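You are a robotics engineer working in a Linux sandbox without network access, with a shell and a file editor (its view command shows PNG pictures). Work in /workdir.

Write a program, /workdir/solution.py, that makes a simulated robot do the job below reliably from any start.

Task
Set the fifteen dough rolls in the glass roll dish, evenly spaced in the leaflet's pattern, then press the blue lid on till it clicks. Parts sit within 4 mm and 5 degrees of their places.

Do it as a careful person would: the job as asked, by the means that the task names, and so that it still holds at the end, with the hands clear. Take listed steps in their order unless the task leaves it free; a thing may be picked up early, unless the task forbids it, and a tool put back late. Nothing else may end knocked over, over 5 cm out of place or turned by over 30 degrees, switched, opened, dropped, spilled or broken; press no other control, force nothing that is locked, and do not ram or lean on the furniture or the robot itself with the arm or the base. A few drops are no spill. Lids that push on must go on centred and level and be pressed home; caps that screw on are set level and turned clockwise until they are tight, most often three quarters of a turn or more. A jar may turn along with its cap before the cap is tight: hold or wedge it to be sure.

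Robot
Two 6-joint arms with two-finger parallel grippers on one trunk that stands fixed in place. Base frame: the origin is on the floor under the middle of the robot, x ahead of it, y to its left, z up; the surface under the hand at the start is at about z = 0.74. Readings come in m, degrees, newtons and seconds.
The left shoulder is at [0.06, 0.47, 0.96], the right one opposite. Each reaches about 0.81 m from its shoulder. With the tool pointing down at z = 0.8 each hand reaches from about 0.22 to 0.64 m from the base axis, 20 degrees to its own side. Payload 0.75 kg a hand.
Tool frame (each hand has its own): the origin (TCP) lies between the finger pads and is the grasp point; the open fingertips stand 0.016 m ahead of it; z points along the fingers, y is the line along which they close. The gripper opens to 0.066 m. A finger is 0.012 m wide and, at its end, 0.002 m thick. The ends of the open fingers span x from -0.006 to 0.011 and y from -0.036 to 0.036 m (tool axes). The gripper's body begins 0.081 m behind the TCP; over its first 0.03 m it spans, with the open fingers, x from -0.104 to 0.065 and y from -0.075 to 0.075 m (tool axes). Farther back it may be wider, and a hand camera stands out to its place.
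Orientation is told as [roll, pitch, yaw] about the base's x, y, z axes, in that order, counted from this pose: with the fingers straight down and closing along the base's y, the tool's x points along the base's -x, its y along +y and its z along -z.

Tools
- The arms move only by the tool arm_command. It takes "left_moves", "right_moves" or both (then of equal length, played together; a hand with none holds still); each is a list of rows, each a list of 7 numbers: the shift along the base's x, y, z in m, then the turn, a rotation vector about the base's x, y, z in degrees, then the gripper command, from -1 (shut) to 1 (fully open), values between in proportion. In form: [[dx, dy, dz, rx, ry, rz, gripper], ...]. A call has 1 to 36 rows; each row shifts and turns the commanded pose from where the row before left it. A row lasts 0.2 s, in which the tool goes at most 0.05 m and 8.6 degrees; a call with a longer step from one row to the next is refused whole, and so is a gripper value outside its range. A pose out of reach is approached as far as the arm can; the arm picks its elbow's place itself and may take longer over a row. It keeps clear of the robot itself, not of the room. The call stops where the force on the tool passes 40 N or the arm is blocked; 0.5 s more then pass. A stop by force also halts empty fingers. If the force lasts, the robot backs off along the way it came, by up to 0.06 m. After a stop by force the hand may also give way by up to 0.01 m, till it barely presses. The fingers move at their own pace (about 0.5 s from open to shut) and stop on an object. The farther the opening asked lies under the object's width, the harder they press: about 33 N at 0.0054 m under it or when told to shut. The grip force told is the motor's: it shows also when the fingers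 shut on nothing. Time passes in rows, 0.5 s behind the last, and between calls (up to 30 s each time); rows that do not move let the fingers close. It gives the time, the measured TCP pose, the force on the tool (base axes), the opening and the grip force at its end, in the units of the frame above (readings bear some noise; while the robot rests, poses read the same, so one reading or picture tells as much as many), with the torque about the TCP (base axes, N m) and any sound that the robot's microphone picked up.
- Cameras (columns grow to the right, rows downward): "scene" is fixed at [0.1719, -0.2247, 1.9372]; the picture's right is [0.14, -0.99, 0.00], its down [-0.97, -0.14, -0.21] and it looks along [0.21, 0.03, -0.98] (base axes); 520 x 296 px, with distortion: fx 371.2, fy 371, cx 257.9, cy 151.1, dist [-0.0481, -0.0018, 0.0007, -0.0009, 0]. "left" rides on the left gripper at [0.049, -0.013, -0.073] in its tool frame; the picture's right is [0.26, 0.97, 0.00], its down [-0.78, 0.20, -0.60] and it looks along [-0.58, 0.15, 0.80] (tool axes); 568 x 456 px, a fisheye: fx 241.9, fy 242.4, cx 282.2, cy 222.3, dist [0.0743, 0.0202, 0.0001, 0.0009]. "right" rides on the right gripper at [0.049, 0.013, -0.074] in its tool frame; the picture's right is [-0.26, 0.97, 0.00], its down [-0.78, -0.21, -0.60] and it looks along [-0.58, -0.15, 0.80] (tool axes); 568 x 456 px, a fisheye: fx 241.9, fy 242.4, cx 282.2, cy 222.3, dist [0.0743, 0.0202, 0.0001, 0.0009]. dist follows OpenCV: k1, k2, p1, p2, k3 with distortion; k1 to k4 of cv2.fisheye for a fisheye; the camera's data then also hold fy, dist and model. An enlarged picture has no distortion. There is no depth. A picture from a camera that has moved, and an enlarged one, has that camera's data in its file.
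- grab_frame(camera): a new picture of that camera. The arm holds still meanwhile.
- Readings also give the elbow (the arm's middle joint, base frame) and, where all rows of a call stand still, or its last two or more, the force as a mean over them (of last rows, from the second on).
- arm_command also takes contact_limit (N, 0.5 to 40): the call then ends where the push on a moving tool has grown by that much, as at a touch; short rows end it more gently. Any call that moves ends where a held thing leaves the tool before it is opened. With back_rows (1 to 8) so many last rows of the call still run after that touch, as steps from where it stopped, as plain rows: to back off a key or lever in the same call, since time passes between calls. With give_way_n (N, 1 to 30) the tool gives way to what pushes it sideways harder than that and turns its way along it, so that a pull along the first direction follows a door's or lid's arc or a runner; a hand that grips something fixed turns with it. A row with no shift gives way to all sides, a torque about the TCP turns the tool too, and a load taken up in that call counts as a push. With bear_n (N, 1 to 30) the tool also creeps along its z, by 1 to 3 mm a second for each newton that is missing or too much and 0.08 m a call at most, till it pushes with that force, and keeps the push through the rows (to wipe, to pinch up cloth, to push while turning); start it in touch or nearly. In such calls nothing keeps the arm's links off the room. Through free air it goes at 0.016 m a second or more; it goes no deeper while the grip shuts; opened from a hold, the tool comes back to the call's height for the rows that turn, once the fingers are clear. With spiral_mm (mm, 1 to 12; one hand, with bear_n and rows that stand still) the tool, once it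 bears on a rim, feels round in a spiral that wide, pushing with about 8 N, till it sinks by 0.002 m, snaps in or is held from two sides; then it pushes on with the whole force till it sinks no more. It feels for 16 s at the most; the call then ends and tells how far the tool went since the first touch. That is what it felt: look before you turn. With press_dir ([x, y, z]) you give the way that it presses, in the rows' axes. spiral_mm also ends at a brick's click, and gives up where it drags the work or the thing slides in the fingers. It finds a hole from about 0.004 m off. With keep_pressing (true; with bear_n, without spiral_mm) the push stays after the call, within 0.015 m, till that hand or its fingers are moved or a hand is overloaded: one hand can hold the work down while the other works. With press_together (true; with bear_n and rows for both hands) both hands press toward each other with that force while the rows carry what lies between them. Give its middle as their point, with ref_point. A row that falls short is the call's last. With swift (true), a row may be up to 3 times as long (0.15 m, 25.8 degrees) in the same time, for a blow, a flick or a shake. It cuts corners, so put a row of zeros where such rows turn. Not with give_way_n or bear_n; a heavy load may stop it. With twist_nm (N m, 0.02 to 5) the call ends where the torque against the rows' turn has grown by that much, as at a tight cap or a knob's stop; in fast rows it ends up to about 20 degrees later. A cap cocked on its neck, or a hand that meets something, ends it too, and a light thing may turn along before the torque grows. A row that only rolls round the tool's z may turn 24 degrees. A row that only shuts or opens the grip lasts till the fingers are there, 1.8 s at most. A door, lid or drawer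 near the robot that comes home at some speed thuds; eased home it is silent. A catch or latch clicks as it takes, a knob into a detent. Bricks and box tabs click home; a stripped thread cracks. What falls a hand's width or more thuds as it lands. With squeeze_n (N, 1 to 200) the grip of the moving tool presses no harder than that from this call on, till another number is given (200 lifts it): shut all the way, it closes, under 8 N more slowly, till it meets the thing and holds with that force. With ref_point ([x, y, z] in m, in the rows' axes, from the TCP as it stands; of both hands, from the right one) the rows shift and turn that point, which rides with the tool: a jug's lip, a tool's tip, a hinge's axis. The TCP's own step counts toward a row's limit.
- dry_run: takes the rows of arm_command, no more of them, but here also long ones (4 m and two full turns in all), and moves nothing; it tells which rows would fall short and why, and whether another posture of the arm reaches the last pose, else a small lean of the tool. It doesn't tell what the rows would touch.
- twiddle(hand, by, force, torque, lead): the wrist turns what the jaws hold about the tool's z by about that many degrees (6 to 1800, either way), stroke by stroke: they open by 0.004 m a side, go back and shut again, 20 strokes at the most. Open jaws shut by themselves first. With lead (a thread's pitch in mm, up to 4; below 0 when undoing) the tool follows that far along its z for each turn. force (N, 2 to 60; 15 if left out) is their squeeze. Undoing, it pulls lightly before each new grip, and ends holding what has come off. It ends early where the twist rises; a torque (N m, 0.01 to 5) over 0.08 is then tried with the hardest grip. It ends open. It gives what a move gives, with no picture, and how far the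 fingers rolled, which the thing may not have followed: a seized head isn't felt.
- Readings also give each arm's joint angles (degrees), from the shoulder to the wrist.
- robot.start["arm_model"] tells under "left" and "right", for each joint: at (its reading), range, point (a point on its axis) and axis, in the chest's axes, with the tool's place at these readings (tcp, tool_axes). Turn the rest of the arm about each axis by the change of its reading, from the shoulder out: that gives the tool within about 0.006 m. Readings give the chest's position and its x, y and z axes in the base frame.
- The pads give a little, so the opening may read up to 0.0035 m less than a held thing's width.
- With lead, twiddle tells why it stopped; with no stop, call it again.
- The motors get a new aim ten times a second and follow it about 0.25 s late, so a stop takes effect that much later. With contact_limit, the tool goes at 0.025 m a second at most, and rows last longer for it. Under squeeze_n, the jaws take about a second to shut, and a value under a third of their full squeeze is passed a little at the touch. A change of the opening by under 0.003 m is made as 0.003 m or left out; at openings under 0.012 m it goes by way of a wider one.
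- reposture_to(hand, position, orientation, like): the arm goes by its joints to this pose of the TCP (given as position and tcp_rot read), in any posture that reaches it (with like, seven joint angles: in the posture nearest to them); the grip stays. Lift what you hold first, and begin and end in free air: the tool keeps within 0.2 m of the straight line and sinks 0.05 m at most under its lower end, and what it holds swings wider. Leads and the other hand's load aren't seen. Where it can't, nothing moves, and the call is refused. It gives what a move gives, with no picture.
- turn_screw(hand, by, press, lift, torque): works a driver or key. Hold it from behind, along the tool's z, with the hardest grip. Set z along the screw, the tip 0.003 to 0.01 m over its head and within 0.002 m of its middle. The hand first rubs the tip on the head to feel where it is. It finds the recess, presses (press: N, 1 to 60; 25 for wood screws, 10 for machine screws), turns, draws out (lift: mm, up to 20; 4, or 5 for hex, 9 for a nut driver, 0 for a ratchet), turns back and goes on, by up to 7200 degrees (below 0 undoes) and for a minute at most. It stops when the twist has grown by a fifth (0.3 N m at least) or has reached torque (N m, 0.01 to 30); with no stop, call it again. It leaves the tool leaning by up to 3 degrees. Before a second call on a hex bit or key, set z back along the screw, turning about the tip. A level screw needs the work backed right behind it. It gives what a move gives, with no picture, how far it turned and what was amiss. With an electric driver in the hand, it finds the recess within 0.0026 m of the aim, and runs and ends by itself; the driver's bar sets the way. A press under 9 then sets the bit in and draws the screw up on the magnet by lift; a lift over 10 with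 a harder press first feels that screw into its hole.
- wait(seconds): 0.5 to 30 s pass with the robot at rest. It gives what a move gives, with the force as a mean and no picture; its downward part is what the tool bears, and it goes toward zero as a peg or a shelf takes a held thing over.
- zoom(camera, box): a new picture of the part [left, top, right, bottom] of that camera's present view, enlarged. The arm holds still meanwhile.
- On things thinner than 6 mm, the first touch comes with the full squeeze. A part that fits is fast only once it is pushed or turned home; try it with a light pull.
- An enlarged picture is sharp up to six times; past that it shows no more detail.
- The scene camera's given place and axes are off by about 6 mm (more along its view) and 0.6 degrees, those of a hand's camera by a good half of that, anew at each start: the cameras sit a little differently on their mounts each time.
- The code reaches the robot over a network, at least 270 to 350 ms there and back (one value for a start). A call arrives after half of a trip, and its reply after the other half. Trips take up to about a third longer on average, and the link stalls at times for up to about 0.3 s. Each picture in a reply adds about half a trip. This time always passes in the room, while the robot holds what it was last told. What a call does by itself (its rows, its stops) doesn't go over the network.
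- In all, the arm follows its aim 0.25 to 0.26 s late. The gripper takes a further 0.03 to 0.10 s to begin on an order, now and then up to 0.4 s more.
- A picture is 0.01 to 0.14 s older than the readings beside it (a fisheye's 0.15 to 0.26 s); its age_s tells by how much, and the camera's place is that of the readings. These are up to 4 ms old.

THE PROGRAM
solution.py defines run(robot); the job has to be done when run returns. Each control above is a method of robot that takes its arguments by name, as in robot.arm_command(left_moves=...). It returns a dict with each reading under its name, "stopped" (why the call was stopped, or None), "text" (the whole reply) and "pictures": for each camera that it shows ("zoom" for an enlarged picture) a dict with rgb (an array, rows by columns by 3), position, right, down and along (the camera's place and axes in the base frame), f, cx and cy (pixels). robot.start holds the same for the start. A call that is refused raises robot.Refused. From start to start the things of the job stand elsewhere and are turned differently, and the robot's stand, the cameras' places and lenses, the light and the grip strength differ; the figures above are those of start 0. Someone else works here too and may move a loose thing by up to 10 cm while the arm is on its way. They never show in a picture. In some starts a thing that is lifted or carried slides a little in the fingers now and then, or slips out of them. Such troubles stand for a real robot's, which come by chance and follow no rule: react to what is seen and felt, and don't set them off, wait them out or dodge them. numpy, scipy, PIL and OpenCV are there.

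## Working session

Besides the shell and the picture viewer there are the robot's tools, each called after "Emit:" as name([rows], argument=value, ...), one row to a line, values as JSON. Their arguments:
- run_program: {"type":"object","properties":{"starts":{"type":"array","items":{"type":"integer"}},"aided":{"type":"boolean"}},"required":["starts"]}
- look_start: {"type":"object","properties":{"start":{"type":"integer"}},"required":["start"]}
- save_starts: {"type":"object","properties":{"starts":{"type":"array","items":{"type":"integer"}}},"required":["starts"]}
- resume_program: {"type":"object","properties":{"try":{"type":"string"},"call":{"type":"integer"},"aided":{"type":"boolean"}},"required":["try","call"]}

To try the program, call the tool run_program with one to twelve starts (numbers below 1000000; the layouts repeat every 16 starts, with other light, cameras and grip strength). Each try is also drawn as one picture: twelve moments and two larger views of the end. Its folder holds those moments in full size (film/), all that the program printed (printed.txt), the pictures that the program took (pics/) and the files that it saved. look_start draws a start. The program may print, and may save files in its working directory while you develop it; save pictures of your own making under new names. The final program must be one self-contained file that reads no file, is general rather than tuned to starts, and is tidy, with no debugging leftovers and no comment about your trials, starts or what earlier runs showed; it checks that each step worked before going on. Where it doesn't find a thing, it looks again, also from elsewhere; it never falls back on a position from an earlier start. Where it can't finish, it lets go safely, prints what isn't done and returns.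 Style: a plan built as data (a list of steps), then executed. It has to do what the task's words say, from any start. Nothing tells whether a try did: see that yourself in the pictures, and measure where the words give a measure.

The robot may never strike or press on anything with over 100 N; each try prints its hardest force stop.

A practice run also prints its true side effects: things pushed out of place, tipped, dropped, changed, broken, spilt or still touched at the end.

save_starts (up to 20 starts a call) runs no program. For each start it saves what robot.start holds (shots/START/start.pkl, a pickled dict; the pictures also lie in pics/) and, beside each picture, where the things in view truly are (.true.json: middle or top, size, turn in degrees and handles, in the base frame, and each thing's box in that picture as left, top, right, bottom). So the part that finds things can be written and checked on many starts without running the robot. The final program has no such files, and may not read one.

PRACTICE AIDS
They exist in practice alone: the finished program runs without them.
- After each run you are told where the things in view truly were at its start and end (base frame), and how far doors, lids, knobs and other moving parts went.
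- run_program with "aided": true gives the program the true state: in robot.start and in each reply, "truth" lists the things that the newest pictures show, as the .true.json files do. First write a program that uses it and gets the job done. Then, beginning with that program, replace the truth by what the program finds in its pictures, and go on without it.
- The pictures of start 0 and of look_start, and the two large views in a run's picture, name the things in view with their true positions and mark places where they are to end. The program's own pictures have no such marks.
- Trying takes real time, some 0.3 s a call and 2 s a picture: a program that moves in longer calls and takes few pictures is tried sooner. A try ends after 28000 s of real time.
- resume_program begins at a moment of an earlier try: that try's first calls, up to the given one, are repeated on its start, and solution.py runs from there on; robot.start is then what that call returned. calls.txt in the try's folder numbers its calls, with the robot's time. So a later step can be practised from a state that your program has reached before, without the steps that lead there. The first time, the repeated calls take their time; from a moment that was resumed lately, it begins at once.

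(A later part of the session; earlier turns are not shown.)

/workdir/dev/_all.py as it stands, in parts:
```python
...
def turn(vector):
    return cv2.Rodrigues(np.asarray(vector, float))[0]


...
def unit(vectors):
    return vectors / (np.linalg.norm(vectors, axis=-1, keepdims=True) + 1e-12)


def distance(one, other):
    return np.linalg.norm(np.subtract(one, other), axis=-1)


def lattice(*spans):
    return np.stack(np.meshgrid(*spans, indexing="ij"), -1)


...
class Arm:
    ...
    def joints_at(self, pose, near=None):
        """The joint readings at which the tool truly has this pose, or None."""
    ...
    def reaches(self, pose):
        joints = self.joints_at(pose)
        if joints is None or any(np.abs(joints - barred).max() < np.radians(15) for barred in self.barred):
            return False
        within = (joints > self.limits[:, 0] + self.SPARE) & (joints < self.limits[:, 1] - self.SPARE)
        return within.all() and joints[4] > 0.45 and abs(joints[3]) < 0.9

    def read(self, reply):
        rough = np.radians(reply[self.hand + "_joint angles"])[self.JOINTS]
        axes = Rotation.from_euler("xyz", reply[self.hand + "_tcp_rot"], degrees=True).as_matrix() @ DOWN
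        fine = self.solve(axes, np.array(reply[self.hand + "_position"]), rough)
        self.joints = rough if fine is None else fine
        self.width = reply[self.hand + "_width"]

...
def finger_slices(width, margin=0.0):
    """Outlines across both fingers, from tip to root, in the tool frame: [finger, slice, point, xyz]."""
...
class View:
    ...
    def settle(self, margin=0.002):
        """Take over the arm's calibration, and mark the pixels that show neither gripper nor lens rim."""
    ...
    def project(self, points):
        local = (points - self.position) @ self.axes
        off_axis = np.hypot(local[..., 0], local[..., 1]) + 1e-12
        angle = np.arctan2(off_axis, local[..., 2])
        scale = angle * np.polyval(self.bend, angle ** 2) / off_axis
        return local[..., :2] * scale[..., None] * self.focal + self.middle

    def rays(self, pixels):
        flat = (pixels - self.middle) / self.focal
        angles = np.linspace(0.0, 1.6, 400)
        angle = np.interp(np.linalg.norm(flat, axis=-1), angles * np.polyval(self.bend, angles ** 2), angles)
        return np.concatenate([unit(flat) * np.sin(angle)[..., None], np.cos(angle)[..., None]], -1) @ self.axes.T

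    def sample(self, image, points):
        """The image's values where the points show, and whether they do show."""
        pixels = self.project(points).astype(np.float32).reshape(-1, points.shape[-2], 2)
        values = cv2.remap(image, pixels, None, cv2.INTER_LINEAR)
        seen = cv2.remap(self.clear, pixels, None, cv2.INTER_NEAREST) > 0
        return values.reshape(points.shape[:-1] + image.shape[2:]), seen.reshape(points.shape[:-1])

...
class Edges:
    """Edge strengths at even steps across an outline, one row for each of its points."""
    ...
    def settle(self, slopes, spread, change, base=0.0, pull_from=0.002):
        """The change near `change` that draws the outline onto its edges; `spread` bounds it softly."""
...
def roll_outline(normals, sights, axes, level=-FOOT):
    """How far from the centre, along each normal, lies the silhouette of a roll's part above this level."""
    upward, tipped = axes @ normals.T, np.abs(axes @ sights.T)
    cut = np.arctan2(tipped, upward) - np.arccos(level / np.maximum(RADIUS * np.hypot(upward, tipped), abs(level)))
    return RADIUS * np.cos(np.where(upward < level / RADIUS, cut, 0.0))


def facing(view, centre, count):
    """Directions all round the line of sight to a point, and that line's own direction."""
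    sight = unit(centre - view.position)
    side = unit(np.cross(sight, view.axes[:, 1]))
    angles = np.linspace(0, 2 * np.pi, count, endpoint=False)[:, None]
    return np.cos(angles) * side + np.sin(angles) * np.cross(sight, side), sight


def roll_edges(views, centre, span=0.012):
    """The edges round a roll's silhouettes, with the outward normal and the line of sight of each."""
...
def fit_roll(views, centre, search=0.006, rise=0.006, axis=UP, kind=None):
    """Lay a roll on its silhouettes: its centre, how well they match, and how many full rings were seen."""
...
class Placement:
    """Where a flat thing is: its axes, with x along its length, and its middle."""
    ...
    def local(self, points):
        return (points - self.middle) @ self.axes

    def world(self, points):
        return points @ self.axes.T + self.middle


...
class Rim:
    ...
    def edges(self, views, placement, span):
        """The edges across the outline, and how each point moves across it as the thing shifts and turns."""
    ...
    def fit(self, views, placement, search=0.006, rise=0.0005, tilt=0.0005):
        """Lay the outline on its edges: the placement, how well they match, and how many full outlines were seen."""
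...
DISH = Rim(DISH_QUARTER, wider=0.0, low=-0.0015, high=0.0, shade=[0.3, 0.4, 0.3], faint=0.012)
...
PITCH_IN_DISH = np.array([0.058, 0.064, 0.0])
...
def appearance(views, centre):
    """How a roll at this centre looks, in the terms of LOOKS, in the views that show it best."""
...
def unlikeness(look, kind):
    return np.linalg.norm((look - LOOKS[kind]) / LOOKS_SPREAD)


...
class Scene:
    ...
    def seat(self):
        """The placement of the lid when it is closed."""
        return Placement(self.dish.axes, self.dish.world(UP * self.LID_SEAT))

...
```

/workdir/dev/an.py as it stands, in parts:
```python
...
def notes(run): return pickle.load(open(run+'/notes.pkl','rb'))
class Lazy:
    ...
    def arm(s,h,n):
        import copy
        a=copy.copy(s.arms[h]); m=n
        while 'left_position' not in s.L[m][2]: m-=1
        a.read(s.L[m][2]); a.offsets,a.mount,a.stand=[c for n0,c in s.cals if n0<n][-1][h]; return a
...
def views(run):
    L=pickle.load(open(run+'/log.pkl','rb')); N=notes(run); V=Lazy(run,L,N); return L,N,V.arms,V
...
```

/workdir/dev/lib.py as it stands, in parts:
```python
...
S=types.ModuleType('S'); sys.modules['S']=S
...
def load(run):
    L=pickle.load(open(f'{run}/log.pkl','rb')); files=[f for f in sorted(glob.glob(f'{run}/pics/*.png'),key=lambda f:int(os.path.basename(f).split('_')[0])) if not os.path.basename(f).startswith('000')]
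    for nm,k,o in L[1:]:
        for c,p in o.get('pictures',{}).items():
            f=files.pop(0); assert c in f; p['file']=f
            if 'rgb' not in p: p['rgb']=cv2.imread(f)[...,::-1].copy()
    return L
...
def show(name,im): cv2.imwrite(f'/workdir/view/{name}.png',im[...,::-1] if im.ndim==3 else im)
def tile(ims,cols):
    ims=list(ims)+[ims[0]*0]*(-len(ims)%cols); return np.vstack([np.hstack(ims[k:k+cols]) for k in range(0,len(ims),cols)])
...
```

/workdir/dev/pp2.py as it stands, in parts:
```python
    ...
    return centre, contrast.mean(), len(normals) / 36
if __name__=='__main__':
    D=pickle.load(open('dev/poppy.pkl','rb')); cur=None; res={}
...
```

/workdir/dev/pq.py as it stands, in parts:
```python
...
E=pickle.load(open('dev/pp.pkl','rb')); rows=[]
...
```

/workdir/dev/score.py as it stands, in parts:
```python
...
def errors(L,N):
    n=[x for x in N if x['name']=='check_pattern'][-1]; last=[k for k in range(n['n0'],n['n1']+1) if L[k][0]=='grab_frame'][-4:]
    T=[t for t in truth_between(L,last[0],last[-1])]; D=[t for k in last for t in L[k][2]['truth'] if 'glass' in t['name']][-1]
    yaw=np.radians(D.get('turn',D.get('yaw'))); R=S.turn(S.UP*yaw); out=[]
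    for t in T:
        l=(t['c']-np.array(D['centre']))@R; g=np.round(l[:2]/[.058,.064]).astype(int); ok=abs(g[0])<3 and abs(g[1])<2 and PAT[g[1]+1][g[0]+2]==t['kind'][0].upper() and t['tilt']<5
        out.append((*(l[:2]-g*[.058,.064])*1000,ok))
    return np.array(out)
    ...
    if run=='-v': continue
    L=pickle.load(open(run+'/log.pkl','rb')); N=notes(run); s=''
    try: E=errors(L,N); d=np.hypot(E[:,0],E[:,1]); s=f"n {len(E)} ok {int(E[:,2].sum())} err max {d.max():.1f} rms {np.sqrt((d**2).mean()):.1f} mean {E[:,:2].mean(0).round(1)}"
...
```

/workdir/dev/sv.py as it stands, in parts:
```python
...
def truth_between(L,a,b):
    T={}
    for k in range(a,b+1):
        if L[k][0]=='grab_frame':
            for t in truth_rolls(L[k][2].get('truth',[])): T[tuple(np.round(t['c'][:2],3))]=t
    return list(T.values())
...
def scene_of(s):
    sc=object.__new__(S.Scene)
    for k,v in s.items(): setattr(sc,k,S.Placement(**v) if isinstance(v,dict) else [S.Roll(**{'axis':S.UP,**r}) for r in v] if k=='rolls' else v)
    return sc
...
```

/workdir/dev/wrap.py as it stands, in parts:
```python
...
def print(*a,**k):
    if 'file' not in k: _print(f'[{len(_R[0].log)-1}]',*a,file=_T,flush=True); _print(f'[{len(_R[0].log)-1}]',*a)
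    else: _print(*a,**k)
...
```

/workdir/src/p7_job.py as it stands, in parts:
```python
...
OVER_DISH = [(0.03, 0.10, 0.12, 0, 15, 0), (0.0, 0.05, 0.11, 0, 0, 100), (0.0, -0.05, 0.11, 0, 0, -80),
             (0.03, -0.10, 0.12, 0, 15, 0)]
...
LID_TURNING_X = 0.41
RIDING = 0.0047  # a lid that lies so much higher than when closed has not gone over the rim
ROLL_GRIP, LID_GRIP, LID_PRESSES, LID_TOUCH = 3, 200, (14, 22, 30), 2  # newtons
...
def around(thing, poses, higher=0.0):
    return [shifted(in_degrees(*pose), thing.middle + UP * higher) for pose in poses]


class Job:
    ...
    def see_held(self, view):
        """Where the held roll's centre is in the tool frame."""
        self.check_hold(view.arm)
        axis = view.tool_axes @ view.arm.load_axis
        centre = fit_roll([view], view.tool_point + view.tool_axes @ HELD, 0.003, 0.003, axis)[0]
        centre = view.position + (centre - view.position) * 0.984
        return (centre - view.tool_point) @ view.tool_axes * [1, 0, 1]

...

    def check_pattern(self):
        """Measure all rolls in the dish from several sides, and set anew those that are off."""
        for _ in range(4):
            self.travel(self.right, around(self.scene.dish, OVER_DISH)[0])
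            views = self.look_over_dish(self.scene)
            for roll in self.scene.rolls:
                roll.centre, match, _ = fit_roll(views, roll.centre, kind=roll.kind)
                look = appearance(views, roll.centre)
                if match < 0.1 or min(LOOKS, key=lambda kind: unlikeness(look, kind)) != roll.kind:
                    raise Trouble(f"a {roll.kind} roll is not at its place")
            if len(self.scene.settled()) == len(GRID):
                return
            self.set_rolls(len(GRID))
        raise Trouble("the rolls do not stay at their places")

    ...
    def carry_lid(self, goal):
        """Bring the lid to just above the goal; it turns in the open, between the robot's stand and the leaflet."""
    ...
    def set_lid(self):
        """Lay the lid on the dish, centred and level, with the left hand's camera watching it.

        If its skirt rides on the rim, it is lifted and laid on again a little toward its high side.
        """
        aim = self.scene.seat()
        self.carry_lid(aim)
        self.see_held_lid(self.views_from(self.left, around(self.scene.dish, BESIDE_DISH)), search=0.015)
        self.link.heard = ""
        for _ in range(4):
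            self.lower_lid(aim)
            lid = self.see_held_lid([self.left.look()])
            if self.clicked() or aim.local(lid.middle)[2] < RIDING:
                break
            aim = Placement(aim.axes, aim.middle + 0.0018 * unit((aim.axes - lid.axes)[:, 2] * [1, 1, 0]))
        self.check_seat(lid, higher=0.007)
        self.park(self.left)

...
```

```bash
cd /workdir; python3 - <<'E'
def sub(f,a,b):
    s=open(f).read(); assert s.count(a)==1,(f,a,s.count(a)); open(f,'w').write(s.replace(a,b))
f='src/p7_job.py'
sub(f,'''        aim = self.scene.seat()
        self.carry_lid(aim)
''','''        aim = self.scene.seat()
        aim.middle[1] += SEEMS_NEARER
        self.carry_lid(aim)
''')
sub(f,'''RIDING = 0.0047''','''SEEMS_NEARER = 0.001  # from the left hand the lid looks so much nearer than it is
RIDING = 0.0047''')
E
cat dev/score.py; cat > dev/verify.py <<'E'
# measure the rolls against the dish's rim in a run's last pictures of the open dish; uses no arm calibration
import sys,json; sys.path.insert(0,'dev')
from lib import *
from scipy.optimize import minimize
class Pic(S.View):
    def __init__(s,f):
        p=json.load(open(f[:-3]+'json')); s.rgb=cv2.imread(f)[...,::-1].copy(); s.tone=cv2.GaussianBlur(np.log(s.rgb.astype(np.float32)+20),(0,0),0.8)
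        s.focal=np.array([p['f'],p['fy']]); s.middle=np.array([p['cx'],p['cy']]); s.bend=np.r_[p['dist'][3::-1],1.0]
        s.axes=S.Rotation.from_matrix(np.array([p[k] for k in('right','down','along')]).T).as_matrix(); s.position=np.array(p['position'])
        m=S.Rotation.from_matrix(np.array([[-.26,.97,0],[-.78,-.21,-.6],[-.58,-.15,.8]]).T).as_matrix(); ax=s.axes@m.T; s.tcp=s.position-ax@[.049,.013,-.074]
        h,w=s.rgb.shape[:2]; r=s.rays(np.stack(np.meshgrid(np.arange(w),np.arange(h)),-1)); s.clear=((r@s.axes[:,2]>.47)&(r@ax[:,2]>.2)).astype(np.uint8); s.clear[[0,1,-2,-1]]=0; s.clear[:,[0,1,-2,-1]]=0
        for fg in s.project(S.finger_slices(0.056,0.006)@ax.T+s.tcp):
            for pr in zip(fg,fg[1:]): cv2.fillConvexPoly(s.clear,cv2.convexHull(np.vstack(pr).round().astype(np.int32)),0)
    def nudge(s,c): s.axes=S.turn(c[3:])@s.axes; s.position=s.position+c[:3]
def pictures(run):
    F=sorted(glob.glob(run+'/pics/*.png'),key=lambda f:int(os.path.basename(f).split('_')[0])); k=max(i for i in range(len(F)-1) if 'left' in F[i] and 'left' in F[i+1])
    return [Pic(f) for f in F[k-7:k-3]]
def coarse(v,C):
    g=np.hypot(*[np.abs(cv2.Sobel(v.tone,cv2.CV_32F,*w)).sum(-1) for w in((1,0),(0,1))]); lum=v.tone[...,0]
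    P=[]
    for c in C:
        r,s=S.facing(v,c,24); t=S.RADIUS/S.distance(c,v.position); P.append(c+S.RADIUS*(r*np.sqrt(1-t*t)-t*s))
    P=np.array(P); inner=C[:,None]+(P-C[:,None])*0.6; a0,p0=v.axes,v.position; g=np.minimum(g,np.percentile(g,93))
    def cost(c,im):
        v.axes,v.position=a0,p0; v.nudge(np.r_[c[3:]*.002,c[:3]*.01] if len(c)>3 else np.r_[0,0,0,c*.01]); e,se=v.sample(im,P); i,si=v.sample(im,inner); w=(se&si)*(S.distance(C,p0)<.27)[:,None]
        return -((e-0.6*i)*w).sum()/(w.sum()+20)/g.max()+2e-4*(c[3:]**2).sum()
    b=cv2.GaussianBlur(g,(0,0),2.5); G=S.lattice(*[np.arange(-12,12.1,2)]*2,np.arange(-8,8.1,4)).reshape(-1,3); G=G[np.argsort([cost(c,b) for c in G])[:4]]
    R=[minimize(cost,np.r_[c,0,0,0],args=(b,),method='Powell',options=dict(xtol=.05,ftol=1e-3)) for c in G]; cost(min(R,key=lambda r:r.fun).x,b)
KIND='rye white rye white poppy white poppy rye poppy white poppy white rye white rye'.split()
def measure(run,yaw=-90):
    V=pictures(run); mid=np.mean([v.tcp for v in V],0)-[.015,0,0]; mid[2]=S.DISH_RIM; dish=S.Placement(S.turn(S.UP*np.radians(yaw)),mid)
    ideal=dish.world(S.GRID*S.PITCH_IN_DISH+S.UP*(S.FOOT-S.DISH_DEPTH)); C=ideal.copy()
    for v in V: coarse(v,C)
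    n=6*len(V); spread=np.r_[np.tile([.01]*3+[.04]*3,len(V)),[.02]*30]
    for it in range(7):
        steps=np.arange(-.008,.00801,.0005); E,J,B=[],[],[]
        for i,v in enumerate(V):
            e,sl=S.DISH.edges([v],dish,.008); j=np.zeros((len(sl),n+30)); j[:,6*i:6*i+3]=-sl[:,:3]; j[:,6*i+3:6*i+6]=-(sl[:,3:]+np.cross(dish.middle-v.position,sl[:,:3])); E.append(e.strengths*1.3); J.append(j); B.append(np.zeros(len(sl)))
            for k,c in enumerate(C):
                e,nm,si=S.roll_edges([v],c,.008)
                if not len(nm): continue
                b=S.roll_outline(nm,si,S.UP)-S.RADIUS; j=np.zeros((len(nm),n+30)); j[:,6*i:6*i+3]=-nm; j[:,6*i+3:6*i+6]=-np.cross(c-v.position,nm); j[:,n+2*k:n+2*k+2]=nm[:,:2]*(it>1); E.append(e.strengths); J.append(j); B.append(b)
        J=np.vstack(J)
        if it==1:   # slide the rim alone onto its edges before anything is freed
            d2=S.DISH.fit(V,dish,search=.008)[0]; d2=S.DISH.fit(V,d2)[0]; dish=d2; continue
        c=S.Edges(np.vstack(E)*(1 if it else (np.concatenate([np.full(len(b),len(b)<=36) for b in B]))[:,None]),steps).settle(J,spread,np.zeros(n+30),np.concatenate(B),pull_from=.003 if it<3 else .002)
        for i,v in enumerate(V): v.nudge(c[6*i:6*i+6])
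        C[:,:2]+=c[n:].reshape(-1,2)
    fits=[S.fit_roll(V,c,.004,.004,kind=k) for c,k in zip(C,KIND)]; C=np.array([f[0] for f in fits]); loc=dish.local(C)-S.GRID*S.PITCH_IN_DISH-S.UP*(S.FOOT-S.DISH_DEPTH)
    kinds=[min(S.LOOKS,key=lambda k:S.unlikeness(S.appearance(V,c),k)) for c in C]
    return V,dish,loc,kinds,min(f[1] for f in fits),S.DISH.fit(V,dish,.002)[1]
def plate(V,dish):
    a=S.lattice(np.arange(.125,-.125,-.001),np.arange(-.2,.2,.001),[S.FOOT-S.DISH_DEPTH+.004])[:,:,0][...,[1,0,2]]; P=dish.world(a); best=np.full(P.shape[:2],-9.); im=np.zeros(P.shape[:2]+(3,),np.uint8)
    cell=dish.world(np.concatenate([np.clip(np.round(a[...,:2]/S.PITCH_IN_DISH[:2]),[-2,-1],[2,1])*S.PITCH_IN_DISH[:2],a[...,2:]],-1))
    for v in V:
        px,_=v.sample(v.rgb,P); ring=np.mean([v.sample(v.rgb,cell+d)[1] for d in([.02,0,0],[-.02,0,0],[0,.02,0],[0,-.02,0],[0,0,0])],0); w=S.unit(v.position-cell)[...,2]+ring; im[w>best]=px[w>best]; best=np.maximum(w,best)
    for g in S.GRID*S.PITCH_IN_DISH: cv2.circle(im,(int(round(200+1000*g[0])),int(round(125-1000*g[1]))),26,(0,255,0),1,cv2.LINE_AA)
    return im
if __name__=='__main__':
    ims=[]
    for run in sys.argv[1:]:
        V,dish,loc,kinds,match,rim=measure(run); e=1000*S.distance(loc[:,:2],0); s=''
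        if os.path.exists(run+'/log.pkl'):
            from sv import *
            L=pickle.load(open(run+'/log.pkl','rb')); n=[n for n in notes(run) if n['name']=='check_pattern'][-1]; ks=[k for k in range(n['n0'],n['n1']+1) if L[k][0]=='grab_frame'][-4:]
            if 'truth' in L[ks[0]][2]:
                D=[t for k in ks for t in L[k][2]['truth'] if 'glass' in t['name']][-1]; T=np.array([t['c'] for t in truth_between(L,ks[0],ks[-1])]); y=np.radians((D['yaw']+180)%180-180)
                T=S.Placement(S.turn(S.UP*y),np.array(D['centre'])).local(T)[:,:2]; G=(S.GRID*S.PITCH_IN_DISH)[:,:2]; T=np.array([T[np.argmin(S.distance(T,g))]-g for g in G]); ok=S.distance(T,0)<.02
                s='| truth max %.1f, checker-truth rms %.1f'%(1000*S.distance(T,0)[ok].max(),1000*np.sqrt((S.distance(T-loc[:,:2],0)[ok]**2).mean()))
        print(run[5:].ljust(13),'max off %.1f mm, mean %.1f, highest %.1f'%(e.max(),e.mean(),1000*loc[:,2].max()),'pattern','ok' if kinds==KIND else kinds,'match %.2f rim %.2f'%(match,rim),s,flush=True)
        im=plate(V,dish); cv2.putText(im,'%s  max %.1f mm'%(run.split('start')[1],e.max()),(8,20),0,.6,(255,255,0),2); ims.append(im)
    show('a',tile(ims,3))
E
timeout 570 python3 dev/verify.py runs/016_start10[0-5]
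```

```text
# aided runs: true errors of the rolls at the last pattern check, and a digest of the moves
import sys; sys.path.insert(0,'dev')
from sv import *
PAT=['RWPWR','WPRPW','RWPWR']
def errors(L,N):
    n=[x for x in N if x['name']=='check_pattern'][-1]; last=[k for k in range(n['n0'],n['n1']+1) if L[k][0]=='grab_frame'][-4:]
    T=[t for t in truth_between(L,last[0],last[-1])]; D=[t for k in last for t in L[k][2]['truth'] if 'glass' in t['name']][-1]
    yaw=np.radians(D.get('turn',D.get('yaw'))); R=S.turn(S.UP*yaw); out=[]
    for t in T:
        l=(t['c']-np.array(D['centre']))@R; g=np.round(l[:2]/[.058,.064]).astype(int); ok=abs(g[0])<3 and abs(g[1])<2 and PAT[g[1]+1][g[0]+2]==t['kind'][0].upper() and t['tilt']<5
        out.append((*(l[:2]-g*[.058,.064])*1000,ok))
    return np.array(out)
for run in sys.argv[1:]:
    if run=='-v': continue
    L=pickle.load(open(run+'/log.pkl','rb')); N=notes(run); s=''
    try: E=errors(L,N); d=np.hypot(E[:,0],E[:,1]); s=f"n {len(E)} ok {int(E[:,2].sum())} err max {d.max():.1f} rms {np.sqrt((d**2).mean()):.1f} mean {E[:,:2].mean(0).round(1)}"
    except Exception as e: s=repr(e)
    cnt=lambda k:sum(x['name']==k for x in N)
    redo=sum(x['name']=='take' and S.beside_box(S.Placement(**x['dish']).local(x['args'][1]['centre']),[.159,.1075])<0 for x in N)
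    dish=sum(x['name']=='see_dish' and x['n1']>x['n0'] for x in N)
    seats=[mm(S.Placement(**x['dish']).local(x['args'][0]['middle'])+[0,0,.011])+' t%.1f'%np.degrees(np.arccos(x['args'][0]['axes'][:,2]@x['dish']['axes'][:,2])) for x in N if x['name']=='check_seat']
    print(run[5:],s,f"| calls {len(L)} surveys {cnt('survey')} takes {cnt('take')} redo {redo} dishlooks {dish} pass {cnt('pass_on')} | seat",seats)
016_start100  max off 1.8 mm, mean 1.1, highest 2.8 pattern ok match 0.32 rim 0.71 | truth max 1.4, checker-truth rms 0.6
016_start101  max off 2.4 mm, mean 1.4, highest 2.3 pattern ok match 0.28 rim 0.66 | truth max 2.7, checker-truth rms 1.2
016_start102  max off 2.6 mm, mean 1.0, highest 2.8 pattern ok match 0.24 rim 0.75 | truth max 2.8, checker-truth rms 1.0
016_start103  max off 1.6 mm, mean 0.8, highest 1.6 pattern ok match 0.31 rim 0.73 | truth max 2.0, checker-truth rms 1.4
016_start104  max off 1.4 mm, mean 0.8, highest 1.6 pattern ['rye', 'white', 'rye', 'white', 'poppy', 'poppy', 'poppy', 'rye', 'poppy', 'white', 'poppy', 'white', 'rye', 'white', 'rye'] match 0.19 rim 0.63 | truth max 2.3, checker-truth rms 0.9
016_start105  max off 2.6 mm, mean 1.2, highest 2.7 pattern ['rye', 'white', 'rye', 'white', 'poppy', 'white', 'poppy', 'rye', 'poppy', 'white', 'poppy', 'white', 'rye', 'white', 'poppy'] match 0.17 rim 0.53 | truth max 2.0, checker-truth rms 0.9
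```

```bash
cd /workdir; timeout 570 python3 dev/verify.py runs/019_*
```

```text
019_start208  max off 3.2 mm, mean 1.3, highest 2.3 pattern ['rye', 'white', 'rye', 'white', 'poppy', 'white', 'poppy', 'rye', 'poppy', 'white', 'poppy', 'white', 'rye', 'white', 'poppy'] match 0.20 rim 0.62 
019_start209  max off 19.3 mm, mean 10.4, highest 3.6 pattern ['poppy', 'poppy', 'poppy', 'poppy', 'poppy', 'poppy', 'white', 'rye', 'poppy', 'poppy', 'poppy', 'poppy', 'poppy', 'poppy', 'poppy'] match 0.02 rim 0.15 
019_start210  max off 2.2 mm, mean 1.0, highest 1.8 pattern ok match 0.30 rim 0.73 
019_start211  max off 1.8 mm, mean 1.1, highest 1.8 pattern ok match 0.23 rim 0.77 
019_start212  max off 1.3 mm, mean 0.8, highest 2.2 pattern ok match 0.24 rim 0.70 
019_start213  max off 2.4 mm, mean 1.1, highest 1.3 pattern ok match 0.25 rim 0.59 
019_start214  max off 3.3 mm, mean 1.5, highest 2.3 pattern ['rye', 'white', 'poppy', 'white', 'poppy', 'white', 'poppy', 'rye', 'poppy', 'white', 'poppy', 'white', 'rye', 'white', 'poppy'] match 0.20 rim 0.63 
019_start215  max off 2.3 mm, mean 1.2, highest 1.5 pattern ok match 0.30 rim 0.76 
019_start216  max off 1.7 mm, mean 1.0, highest 2.8 pattern ok match 0.24 rim 0.71 
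019_start217  max off 2.6 mm, mean 0.9, highest 2.4 pattern ['poppy', 'white', 'rye', 'white', 'poppy', 'white', 'poppy', 'rye', 'poppy', 'white', 'poppy', 'white', 'poppy', 'white', 'poppy'] match 0.16 rim 0.56 
019_start218  max off 2.0 mm, mean 0.9, highest 1.2 pattern ok match 0.20 rim 0.77 
019_start219  max off 1.8 mm, mean 0.9, highest 2.9 pattern ok match 0.27 rim 0.72 
```

View /workdir/view/a.png

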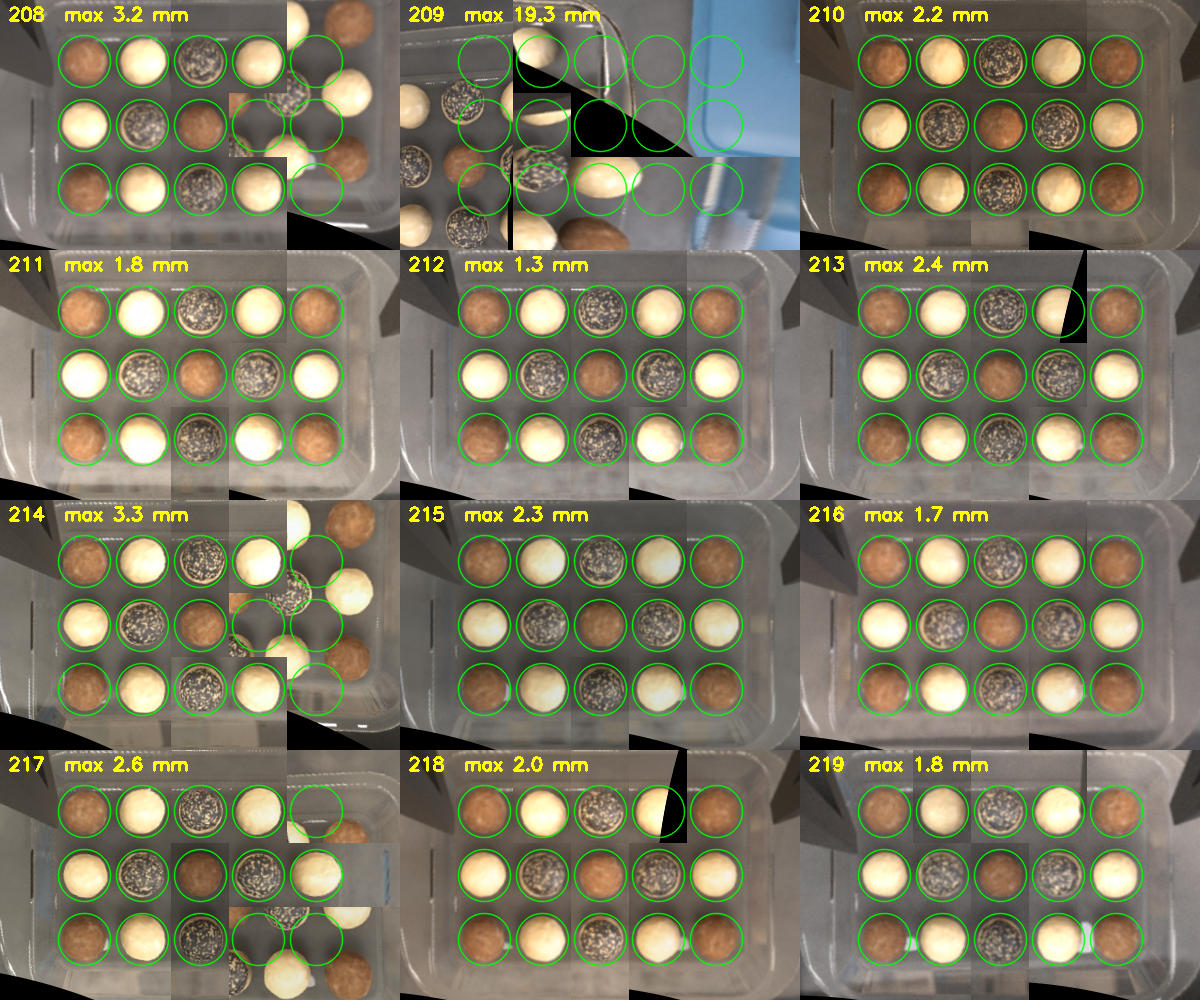

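```bash
cd /workdir; python3 - <<'E'
import glob,json,os
F=sorted(glob.glob('runs/019_start209/pics/*.json'),key=lambda f:int(os.path.basename(f).split('_')[0]))
for f in F[-20:]: print(os.path.basename(f),json.load(open(f))['position'])
def sub(f,a,b):
    s=open(f).read(); assert s.count(a)==1,(f,a,s.count(a)); open(f,'w').write(s.replace(a,b))
f='dev/verify.py'
sub(f,"return [Pic(f) for f in F[k-7:k-3]]","return [v for v in map(Pic,F[k-7:k-3]) if v.position[2]>.955]")
sub(f,"return -((e-0.6*i)*w).sum()/(w.sum()+20)/g.max()+","l,_=v.sample(lum,inner); u=w.sum()+20; t=WHITE[:,None]-(WHITE[:,None]*w).sum()/u\n        return -((e-0.6*i)*w).sum()/u/g.max()-2*(t*(l-(l*w).sum()/max(w.sum(),1))*w).sum()/u+")
sub(f,"def measure(","WHITE=np.array([k=='white' for k in KIND],float)\ndef measure(")
sub(f,"mid=np.mean([v.tcp for v in V],0)-[.015,0,0]","mid=np.mean([v.tcp-o[:3] for v,o in zip(V,S.OVER_DISH[:len(V)] if len(V)==4 or V[0].tcp[1]-V[1].tcp[1]<.075 and V[1].tcp[1]-V[2].tcp[1]>.075 else [])] or [np.mean([v.tcp for v in V],0)],0)")
sub(f,"np.arange(-12,12.1,2)","np.arange(-16,16.1,2)")
E
timeout 570 python3 dev/verify.py runs/019_start{208,209,214,217} runs/016_start10[45]
```

```text
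667_right.json [0.2659, -0.0018, 0.9146]
669_right.json [0.2645, -0.0011, 0.8747]
674_right.json [0.364, -0.2781, 0.9177]
678_right.json [0.3657, -0.2791, 0.8269]
684_right.json [0.3666, -0.2765, 0.9131]
687_right.json [0.3437, -0.1064, 0.9967]
689_right.json [0.3365, -0.2187, 0.9808]
691_right.json [0.3417, -0.2181, 0.9802]
693_right.json [0.342, -0.3061, 1.0005]
695_right.json [0.4038, -0.5579, 0.9457]
701_right.json [0.4045, -0.5575, 0.9014]
709_right.json [0.4063, -0.5597, 0.8748]
713_left.json [0.369, 0.1663, 0.9714]
714_right.json [0.3289, -0.2671, 0.9377]
720_left.json [0.3699, 0.1655, 0.9718]
721_right.json [0.3281, -0.2732, 0.9072]
728_right.json [0.3447, -0.107, 1.0501]
730_right.json [0.3342, -0.2184, 1.0283]
732_right.json [0.3408, -0.2174, 1.0286]
734_right.json [0.3413, -0.3071, 1.0507]
019_start208  max off 2.0 mm, mean 1.2, highest 2.3 pattern ok match 0.28 rim 0.75 
019_start209  max off 19.2 mm, mean 9.3, highest 0.9 pattern ['poppy', 'rye', 'poppy', 'poppy', 'poppy', 'rye', 'poppy', 'poppy', 'poppy', 'poppy', 'poppy', 'poppy', 'poppy', 'poppy', 'poppy'] match 0.00 rim 0.05 
019_start214  max off 2.1 mm, mean 1.1, highest 1.6 pattern ok match 0.27 rim 0.74 
019_start217  max off 1.6 mm, mean 0.8, highest 1.6 pattern ok match 0.24 rim 0.76 
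016_start104  max off 1.3 mm, mean 0.8, highest 1.6 pattern ok match 0.24 rim 0.68 | truth max 2.3, checker-truth rms 0.8
016_start105  max off 1.8 mm, mean 1.1, highest 2.0 pattern ok match 0.26 rim 0.69 | truth max 2.0, checker-truth rms 0.6
```

```bash
cd /workdir; python3 - <<'E'
s=open('dev/verify.py').read(); a=s.index('def pictures'); b=s.index('def coarse')
s=s[:a]+'''def pictures(run):
    F=sorted(glob.glob(run+'/pics/*.png'),key=lambda f:int(os.path.basename(f).split('_')[0])); k=max(i for i,f in enumerate(F) if 'left' in f)
    ok=['right' in f and .96<json.load(open(f[:-3]+'json'))['position'][2]<1.02 for f in F[:k]]; k=max(i for i in range(len(ok)) if sum(ok[i:i+4])==4)
    return [Pic(f) for f in F[k:k+4]]
'''+s[b:]
a=s.index('mid=np.mean('); b=s.index('; mid[2]=')
s=s[:a]+'mid=np.mean([v.tcp for v in V],0)-[.015,0,0]'+s[b:]
open('dev/verify.py','w').write(s)
E
timeout 570 python3 dev/verify.py runs/019_*
cat > dev/bs.py <<'E'
import sys; sys.path.insert(0,'dev')
from sv import *
for run in sys.argv[1:]:
    L,N,arms,V=views(run); n=[n for n in N if n['name']=='survey' and 'trouble' not in n][0]; sc=scene_of(n['scene']); l,r=[V.arm(h,n['n1']) for h in('left','right')]
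    P=S.around(sc.dish,S.BESIDE_DISH)
    print(run[5:],sc.dish.middle.round(3),[bool(l.reaches(p)) for p in P],[bool(r.reaches(p)) for h in(0,.05,.095) for p in S.around(sc.dish,S.OVER_DISH,h)].count(False),[None if l.joints_at(p) is None else np.degrees(l.joints_at(p)).round().tolist() for p in P])
E
timeout 200 python3 dev/bs.py runs/016_* runs/012_start{48,49,51,58,60,63,66}
```

```text
019_start208  max off 2.0 mm, mean 1.2, highest 2.3 pattern ok match 0.28 rim 0.75 
019_start209  max off 2.1 mm, mean 1.0, highest 1.3 pattern ok match 0.28 rim 0.76 
019_start210  max off 2.2 mm, mean 1.0, highest 1.8 pattern ok match 0.30 rim 0.73 
019_start211  max off 1.8 mm, mean 1.1, highest 1.8 pattern ok match 0.23 rim 0.77 
019_start212  max off 1.3 mm, mean 0.8, highest 2.2 pattern ok match 0.24 rim 0.70 
019_start213  max off 2.4 mm, mean 1.1, highest 1.4 pattern ok match 0.25 rim 0.59 
019_start214  max off 2.1 mm, mean 1.1, highest 1.6 pattern ok match 0.27 rim 0.74 
019_start215  max off 2.3 mm, mean 1.2, highest 1.5 pattern ok match 0.31 rim 0.76 
019_start216  max off 1.7 mm, mean 1.0, highest 2.8 pattern ok match 0.24 rim 0.71 
019_start217  max off 1.6 mm, mean 0.8, highest 1.6 pattern ok match 0.24 rim 0.76 
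019_start218  max off 2.0 mm, mean 0.9, highest 1.1 pattern ok match 0.20 rim 0.77 
019_start219  max off 1.8 mm, mean 0.9, highest 2.8 pattern ok match 0.27 rim 0.72 
016_start100 [ 0.369 -0.352  0.794] [True, True] 0 [[50.0, 35.0, 68.0, 26.0, 42.0, -65.0], [60.0, 26.0, 82.0, 21.0, 35.0, -35.0]]
016_start101 [ 0.409 -0.211  0.787] [True, True] 1 [[35.0, 22.0, 92.0, 42.0, 42.0, -89.0], [44.0, 10.0, 108.0, 41.0, 34.0, -64.0]]
016_start102 [ 0.325 -0.303  0.794] [True, True] 0 [[51.0, 23.0, 89.0, 27.0, 36.0, -69.0], [62.0, 15.0, 99.0, 19.0, 30.0, -35.0]]
016_start103 [ 0.36  -0.247  0.793] [True, True] 0 [[42.0, 20.0, 95.0, 38.0, 37.0, -83.0], [53.0, 10.0, 107.0, 33.0, 29.0, -52.0]]
016_start104 [ 0.351 -0.362  0.795] [True, True] 0 [[53.0, 35.0, 70.0, 22.0, 41.0, -59.0], [63.0, 26.0, 82.0, 15.0, 35.0, -28.0]]
016_start105 [ 0.38  -0.147  0.792] [True, True] 2 [[31.0, 12.0, 106.0, 43.0, 41.0, -97.0], [41.0, -0.0, 121.0, 42.0, 34.0, -70.0]]
016_start107 [ 0.339 -0.244  0.794] [True, True] 0 [[45.0, 17.0, 99.0, 35.0, 35.0, -81.0], [57.0, 7.0, 111.0, 29.0, 28.0, -48.0]]
016_start109 [ 0.328 -0.2    0.794] [True, True] 0 [[41.0, 10.0, 109.0, 40.0, 35.0, -90.0], [54.0, -0.0, 121.0, 34.0, 27.0, -55.0]]
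016_start110 [ 0.352 -0.152  0.796] [True, True] 1 [[33.0, 8.0, 111.0, 44.0, 36.0, -97.0], [44.0, -3.0, 124.0, 41.0, 29.0, -66.0]]
016_start111 [ 0.373 -0.203  0.793] [True, True] 0 [[38.0, 16.0, 100.0, 39.0, 39.0, -90.0], [48.0, 5.0, 114.0, 36.0, 32.0, -61.0]]
016_start97 [ 0.337 -0.21   0.792] [True, False] 0 [[43.0, 12.0, 106.0, 40.0, 31.0, -84.0], [54.0, 2.0, 118.0, 34.0, 24.0, -50.0]]
016_start98 [ 0.368 -0.364  0.793] [True, True] 0 [[51.0, 37.0, 65.0, 26.0, 45.0, -61.0], [60.0, 28.0, 79.0, 21.0, 37.0, -31.0]]
012_start48 [ 0.35  -0.261  0.794] [True, True] 0 [[44.0, 20.0, 94.0, 38.0, 37.0, -78.0], [55.0, 11.0, 106.0, 33.0, 30.0, -45.0]]
012_start49 [ 0.338 -0.21   0.794] [True, False] 0 [[43.0, 12.0, 105.0, 39.0, 32.0, -83.0], [54.0, 2.0, 117.0, 33.0, 25.0, -50.0]]
012_start51 [ 0.355 -0.248  0.795] [True, True] 0 [[43.0, 19.0, 95.0, 36.0, 38.0, -81.0], [54.0, 10.0, 107.0, 30.0, 30.0, -48.0]]
012_start58 [ 0.366 -0.197  0.793] [True, True] 0 [[37.0, 15.0, 102.0, 41.0, 38.0, -92.0], [48.0, 4.0, 115.0, 38.0, 31.0, -62.0]]
012_start60 [ 0.329 -0.152  0.798] [True, True] 0 [[37.0, 5.0, 115.0, 40.0, 36.0, -90.0], [49.0, -6.0, 127.0, 35.0, 29.0, -56.0]]
012_start63 [ 0.374 -0.203  0.795] [True, True] 0 [[38.0, 17.0, 99.0, 38.0, 40.0, -89.0], [48.0, 6.0, 113.0, 35.0, 32.0, -60.0]]
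012_start66 [ 0.367 -0.364  0.794] [True, True] 0 [[51.0, 37.0, 65.0, 26.0, 45.0, -61.0], [60.0, 28.0, 79.0, 20.0, 38.0, -31.0]]
```

View /workdir/view/a.png

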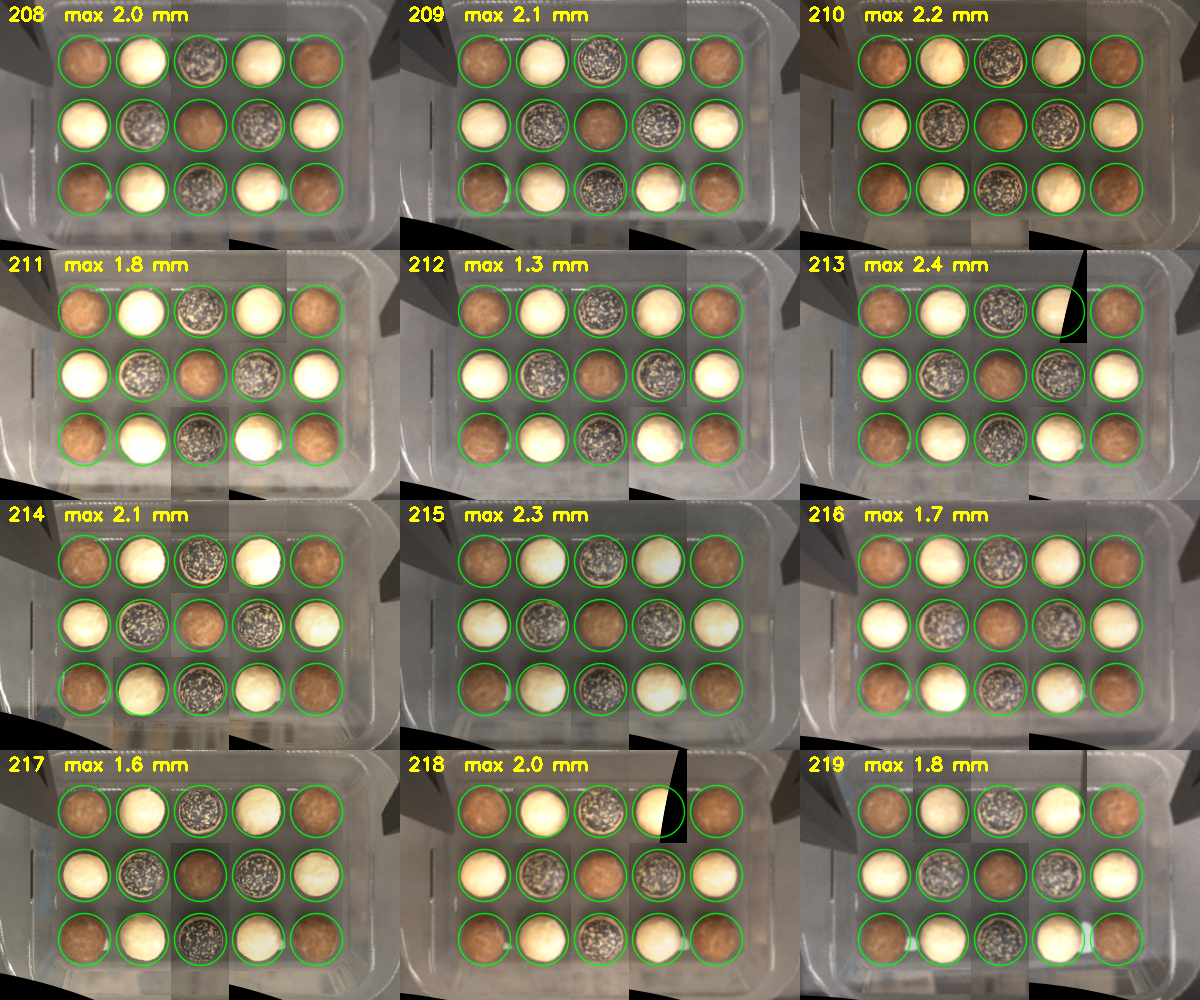

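```bash
cd /workdir && cat src/p*.py > solution.py && python3 -m py_compile solution.py && awk 'length>120' solution.py | wc -l && wc -l solution.py && diff dev/final_019.py solution.py; ls runs | tail -5
```

```text
0
1475 solution.py
1001c1001,1003
< ROLL_GRIP, LID_GRIP, LID_PRESSES = 3, 200, (14, 22, 30)  # newtons
---
> SEEMS_NEARER = 0.001  # from the left hand the lid looks so much nearer than it is
> RIDING = 0.0047  # a lid that lies so much higher than when closed has not gone over the rim
> ROLL_GRIP, LID_GRIP, LID_PRESSES, LID_TOUCH = 3, 200, (14, 22, 30), 2  # newtons
1021c1023
<         self.scene, self.surveys, self.missed = None, 0, []
---
>         self.scene, self.surveys, self.troubles, self.missed = None, 0, 0, []
1350,1352c1352,1358
<         """Lay the lid on the dish, centred and level, with the left hand's camera watching it."""
<         seat = self.scene.seat()
<         self.carry_lid(seat)
---
>         """Lay the lid on the dish, centred and level, with the left hand's camera watching it.
> 
>         If its skirt rides on the rim, it is lifted and laid on again a little toward its high side.
>         """
>         aim = self.scene.seat()
>         aim.middle[1] += SEEMS_NEARER
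>         self.carry_lid(aim)
1355,1356c1361,1367
<         self.lower_lid(seat)
<         self.check_seat(self.see_held_lid([self.left.look()]), higher=0.007)
---
>         for _ in range(4):
>             self.lower_lid(aim)
>             lid = self.see_held_lid([self.left.look()])
>             if self.clicked() or aim.local(lid.middle)[2] < RIDING:
>                 break
>             aim = Placement(aim.axes, aim.middle + 0.0018 * unit((aim.axes - lid.axes)[:, 2] * [1, 1, 0]))
>         self.check_seat(lid, higher=0.007)
1363c1374
<         """Press on the lid's fin, harder each time, till it clicks."""
---
>         """Press on the lid's fin, harder each time, till it clicks; then ease off."""
1366a1378
>         self.right.send([self.right.order] * 10, bear_n=LID_TOUCH)
1373c1385
<         views = self.views_from(self.right, around(self.scene.dish, OVER_DISH, higher=0.05))
---
>         views = self.views_from(self.right, around(self.scene.dish, OVER_DISH, 0.05 + 0.015 * (self.troubles % 4)))
1379d1390
<             arm.load = None
1381a1393
>             arm.load = None
1393,1394c1405,1406
<                 continue
<             if not self.holds(arm) or arm.load is self.other(arm).load and self.holds(self.other(arm)):
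---
>                 arm.load = None
>             elif not self.holds(arm) or arm.load is self.other(arm).load and self.holds(self.other(arm)):
1449c1461
<     plan, troubles = work + finish, 0
---
>     plan = work + finish
1457,1458c1469,1470
<             troubles += 1
<             if troubles + job.surveys >= PATIENCE:
---
>             job.troubles += 1
>             if job.troubles + job.surveys >= PATIENCE:
021_start55
021_start58
021_start60
021_start83
021_start92
```

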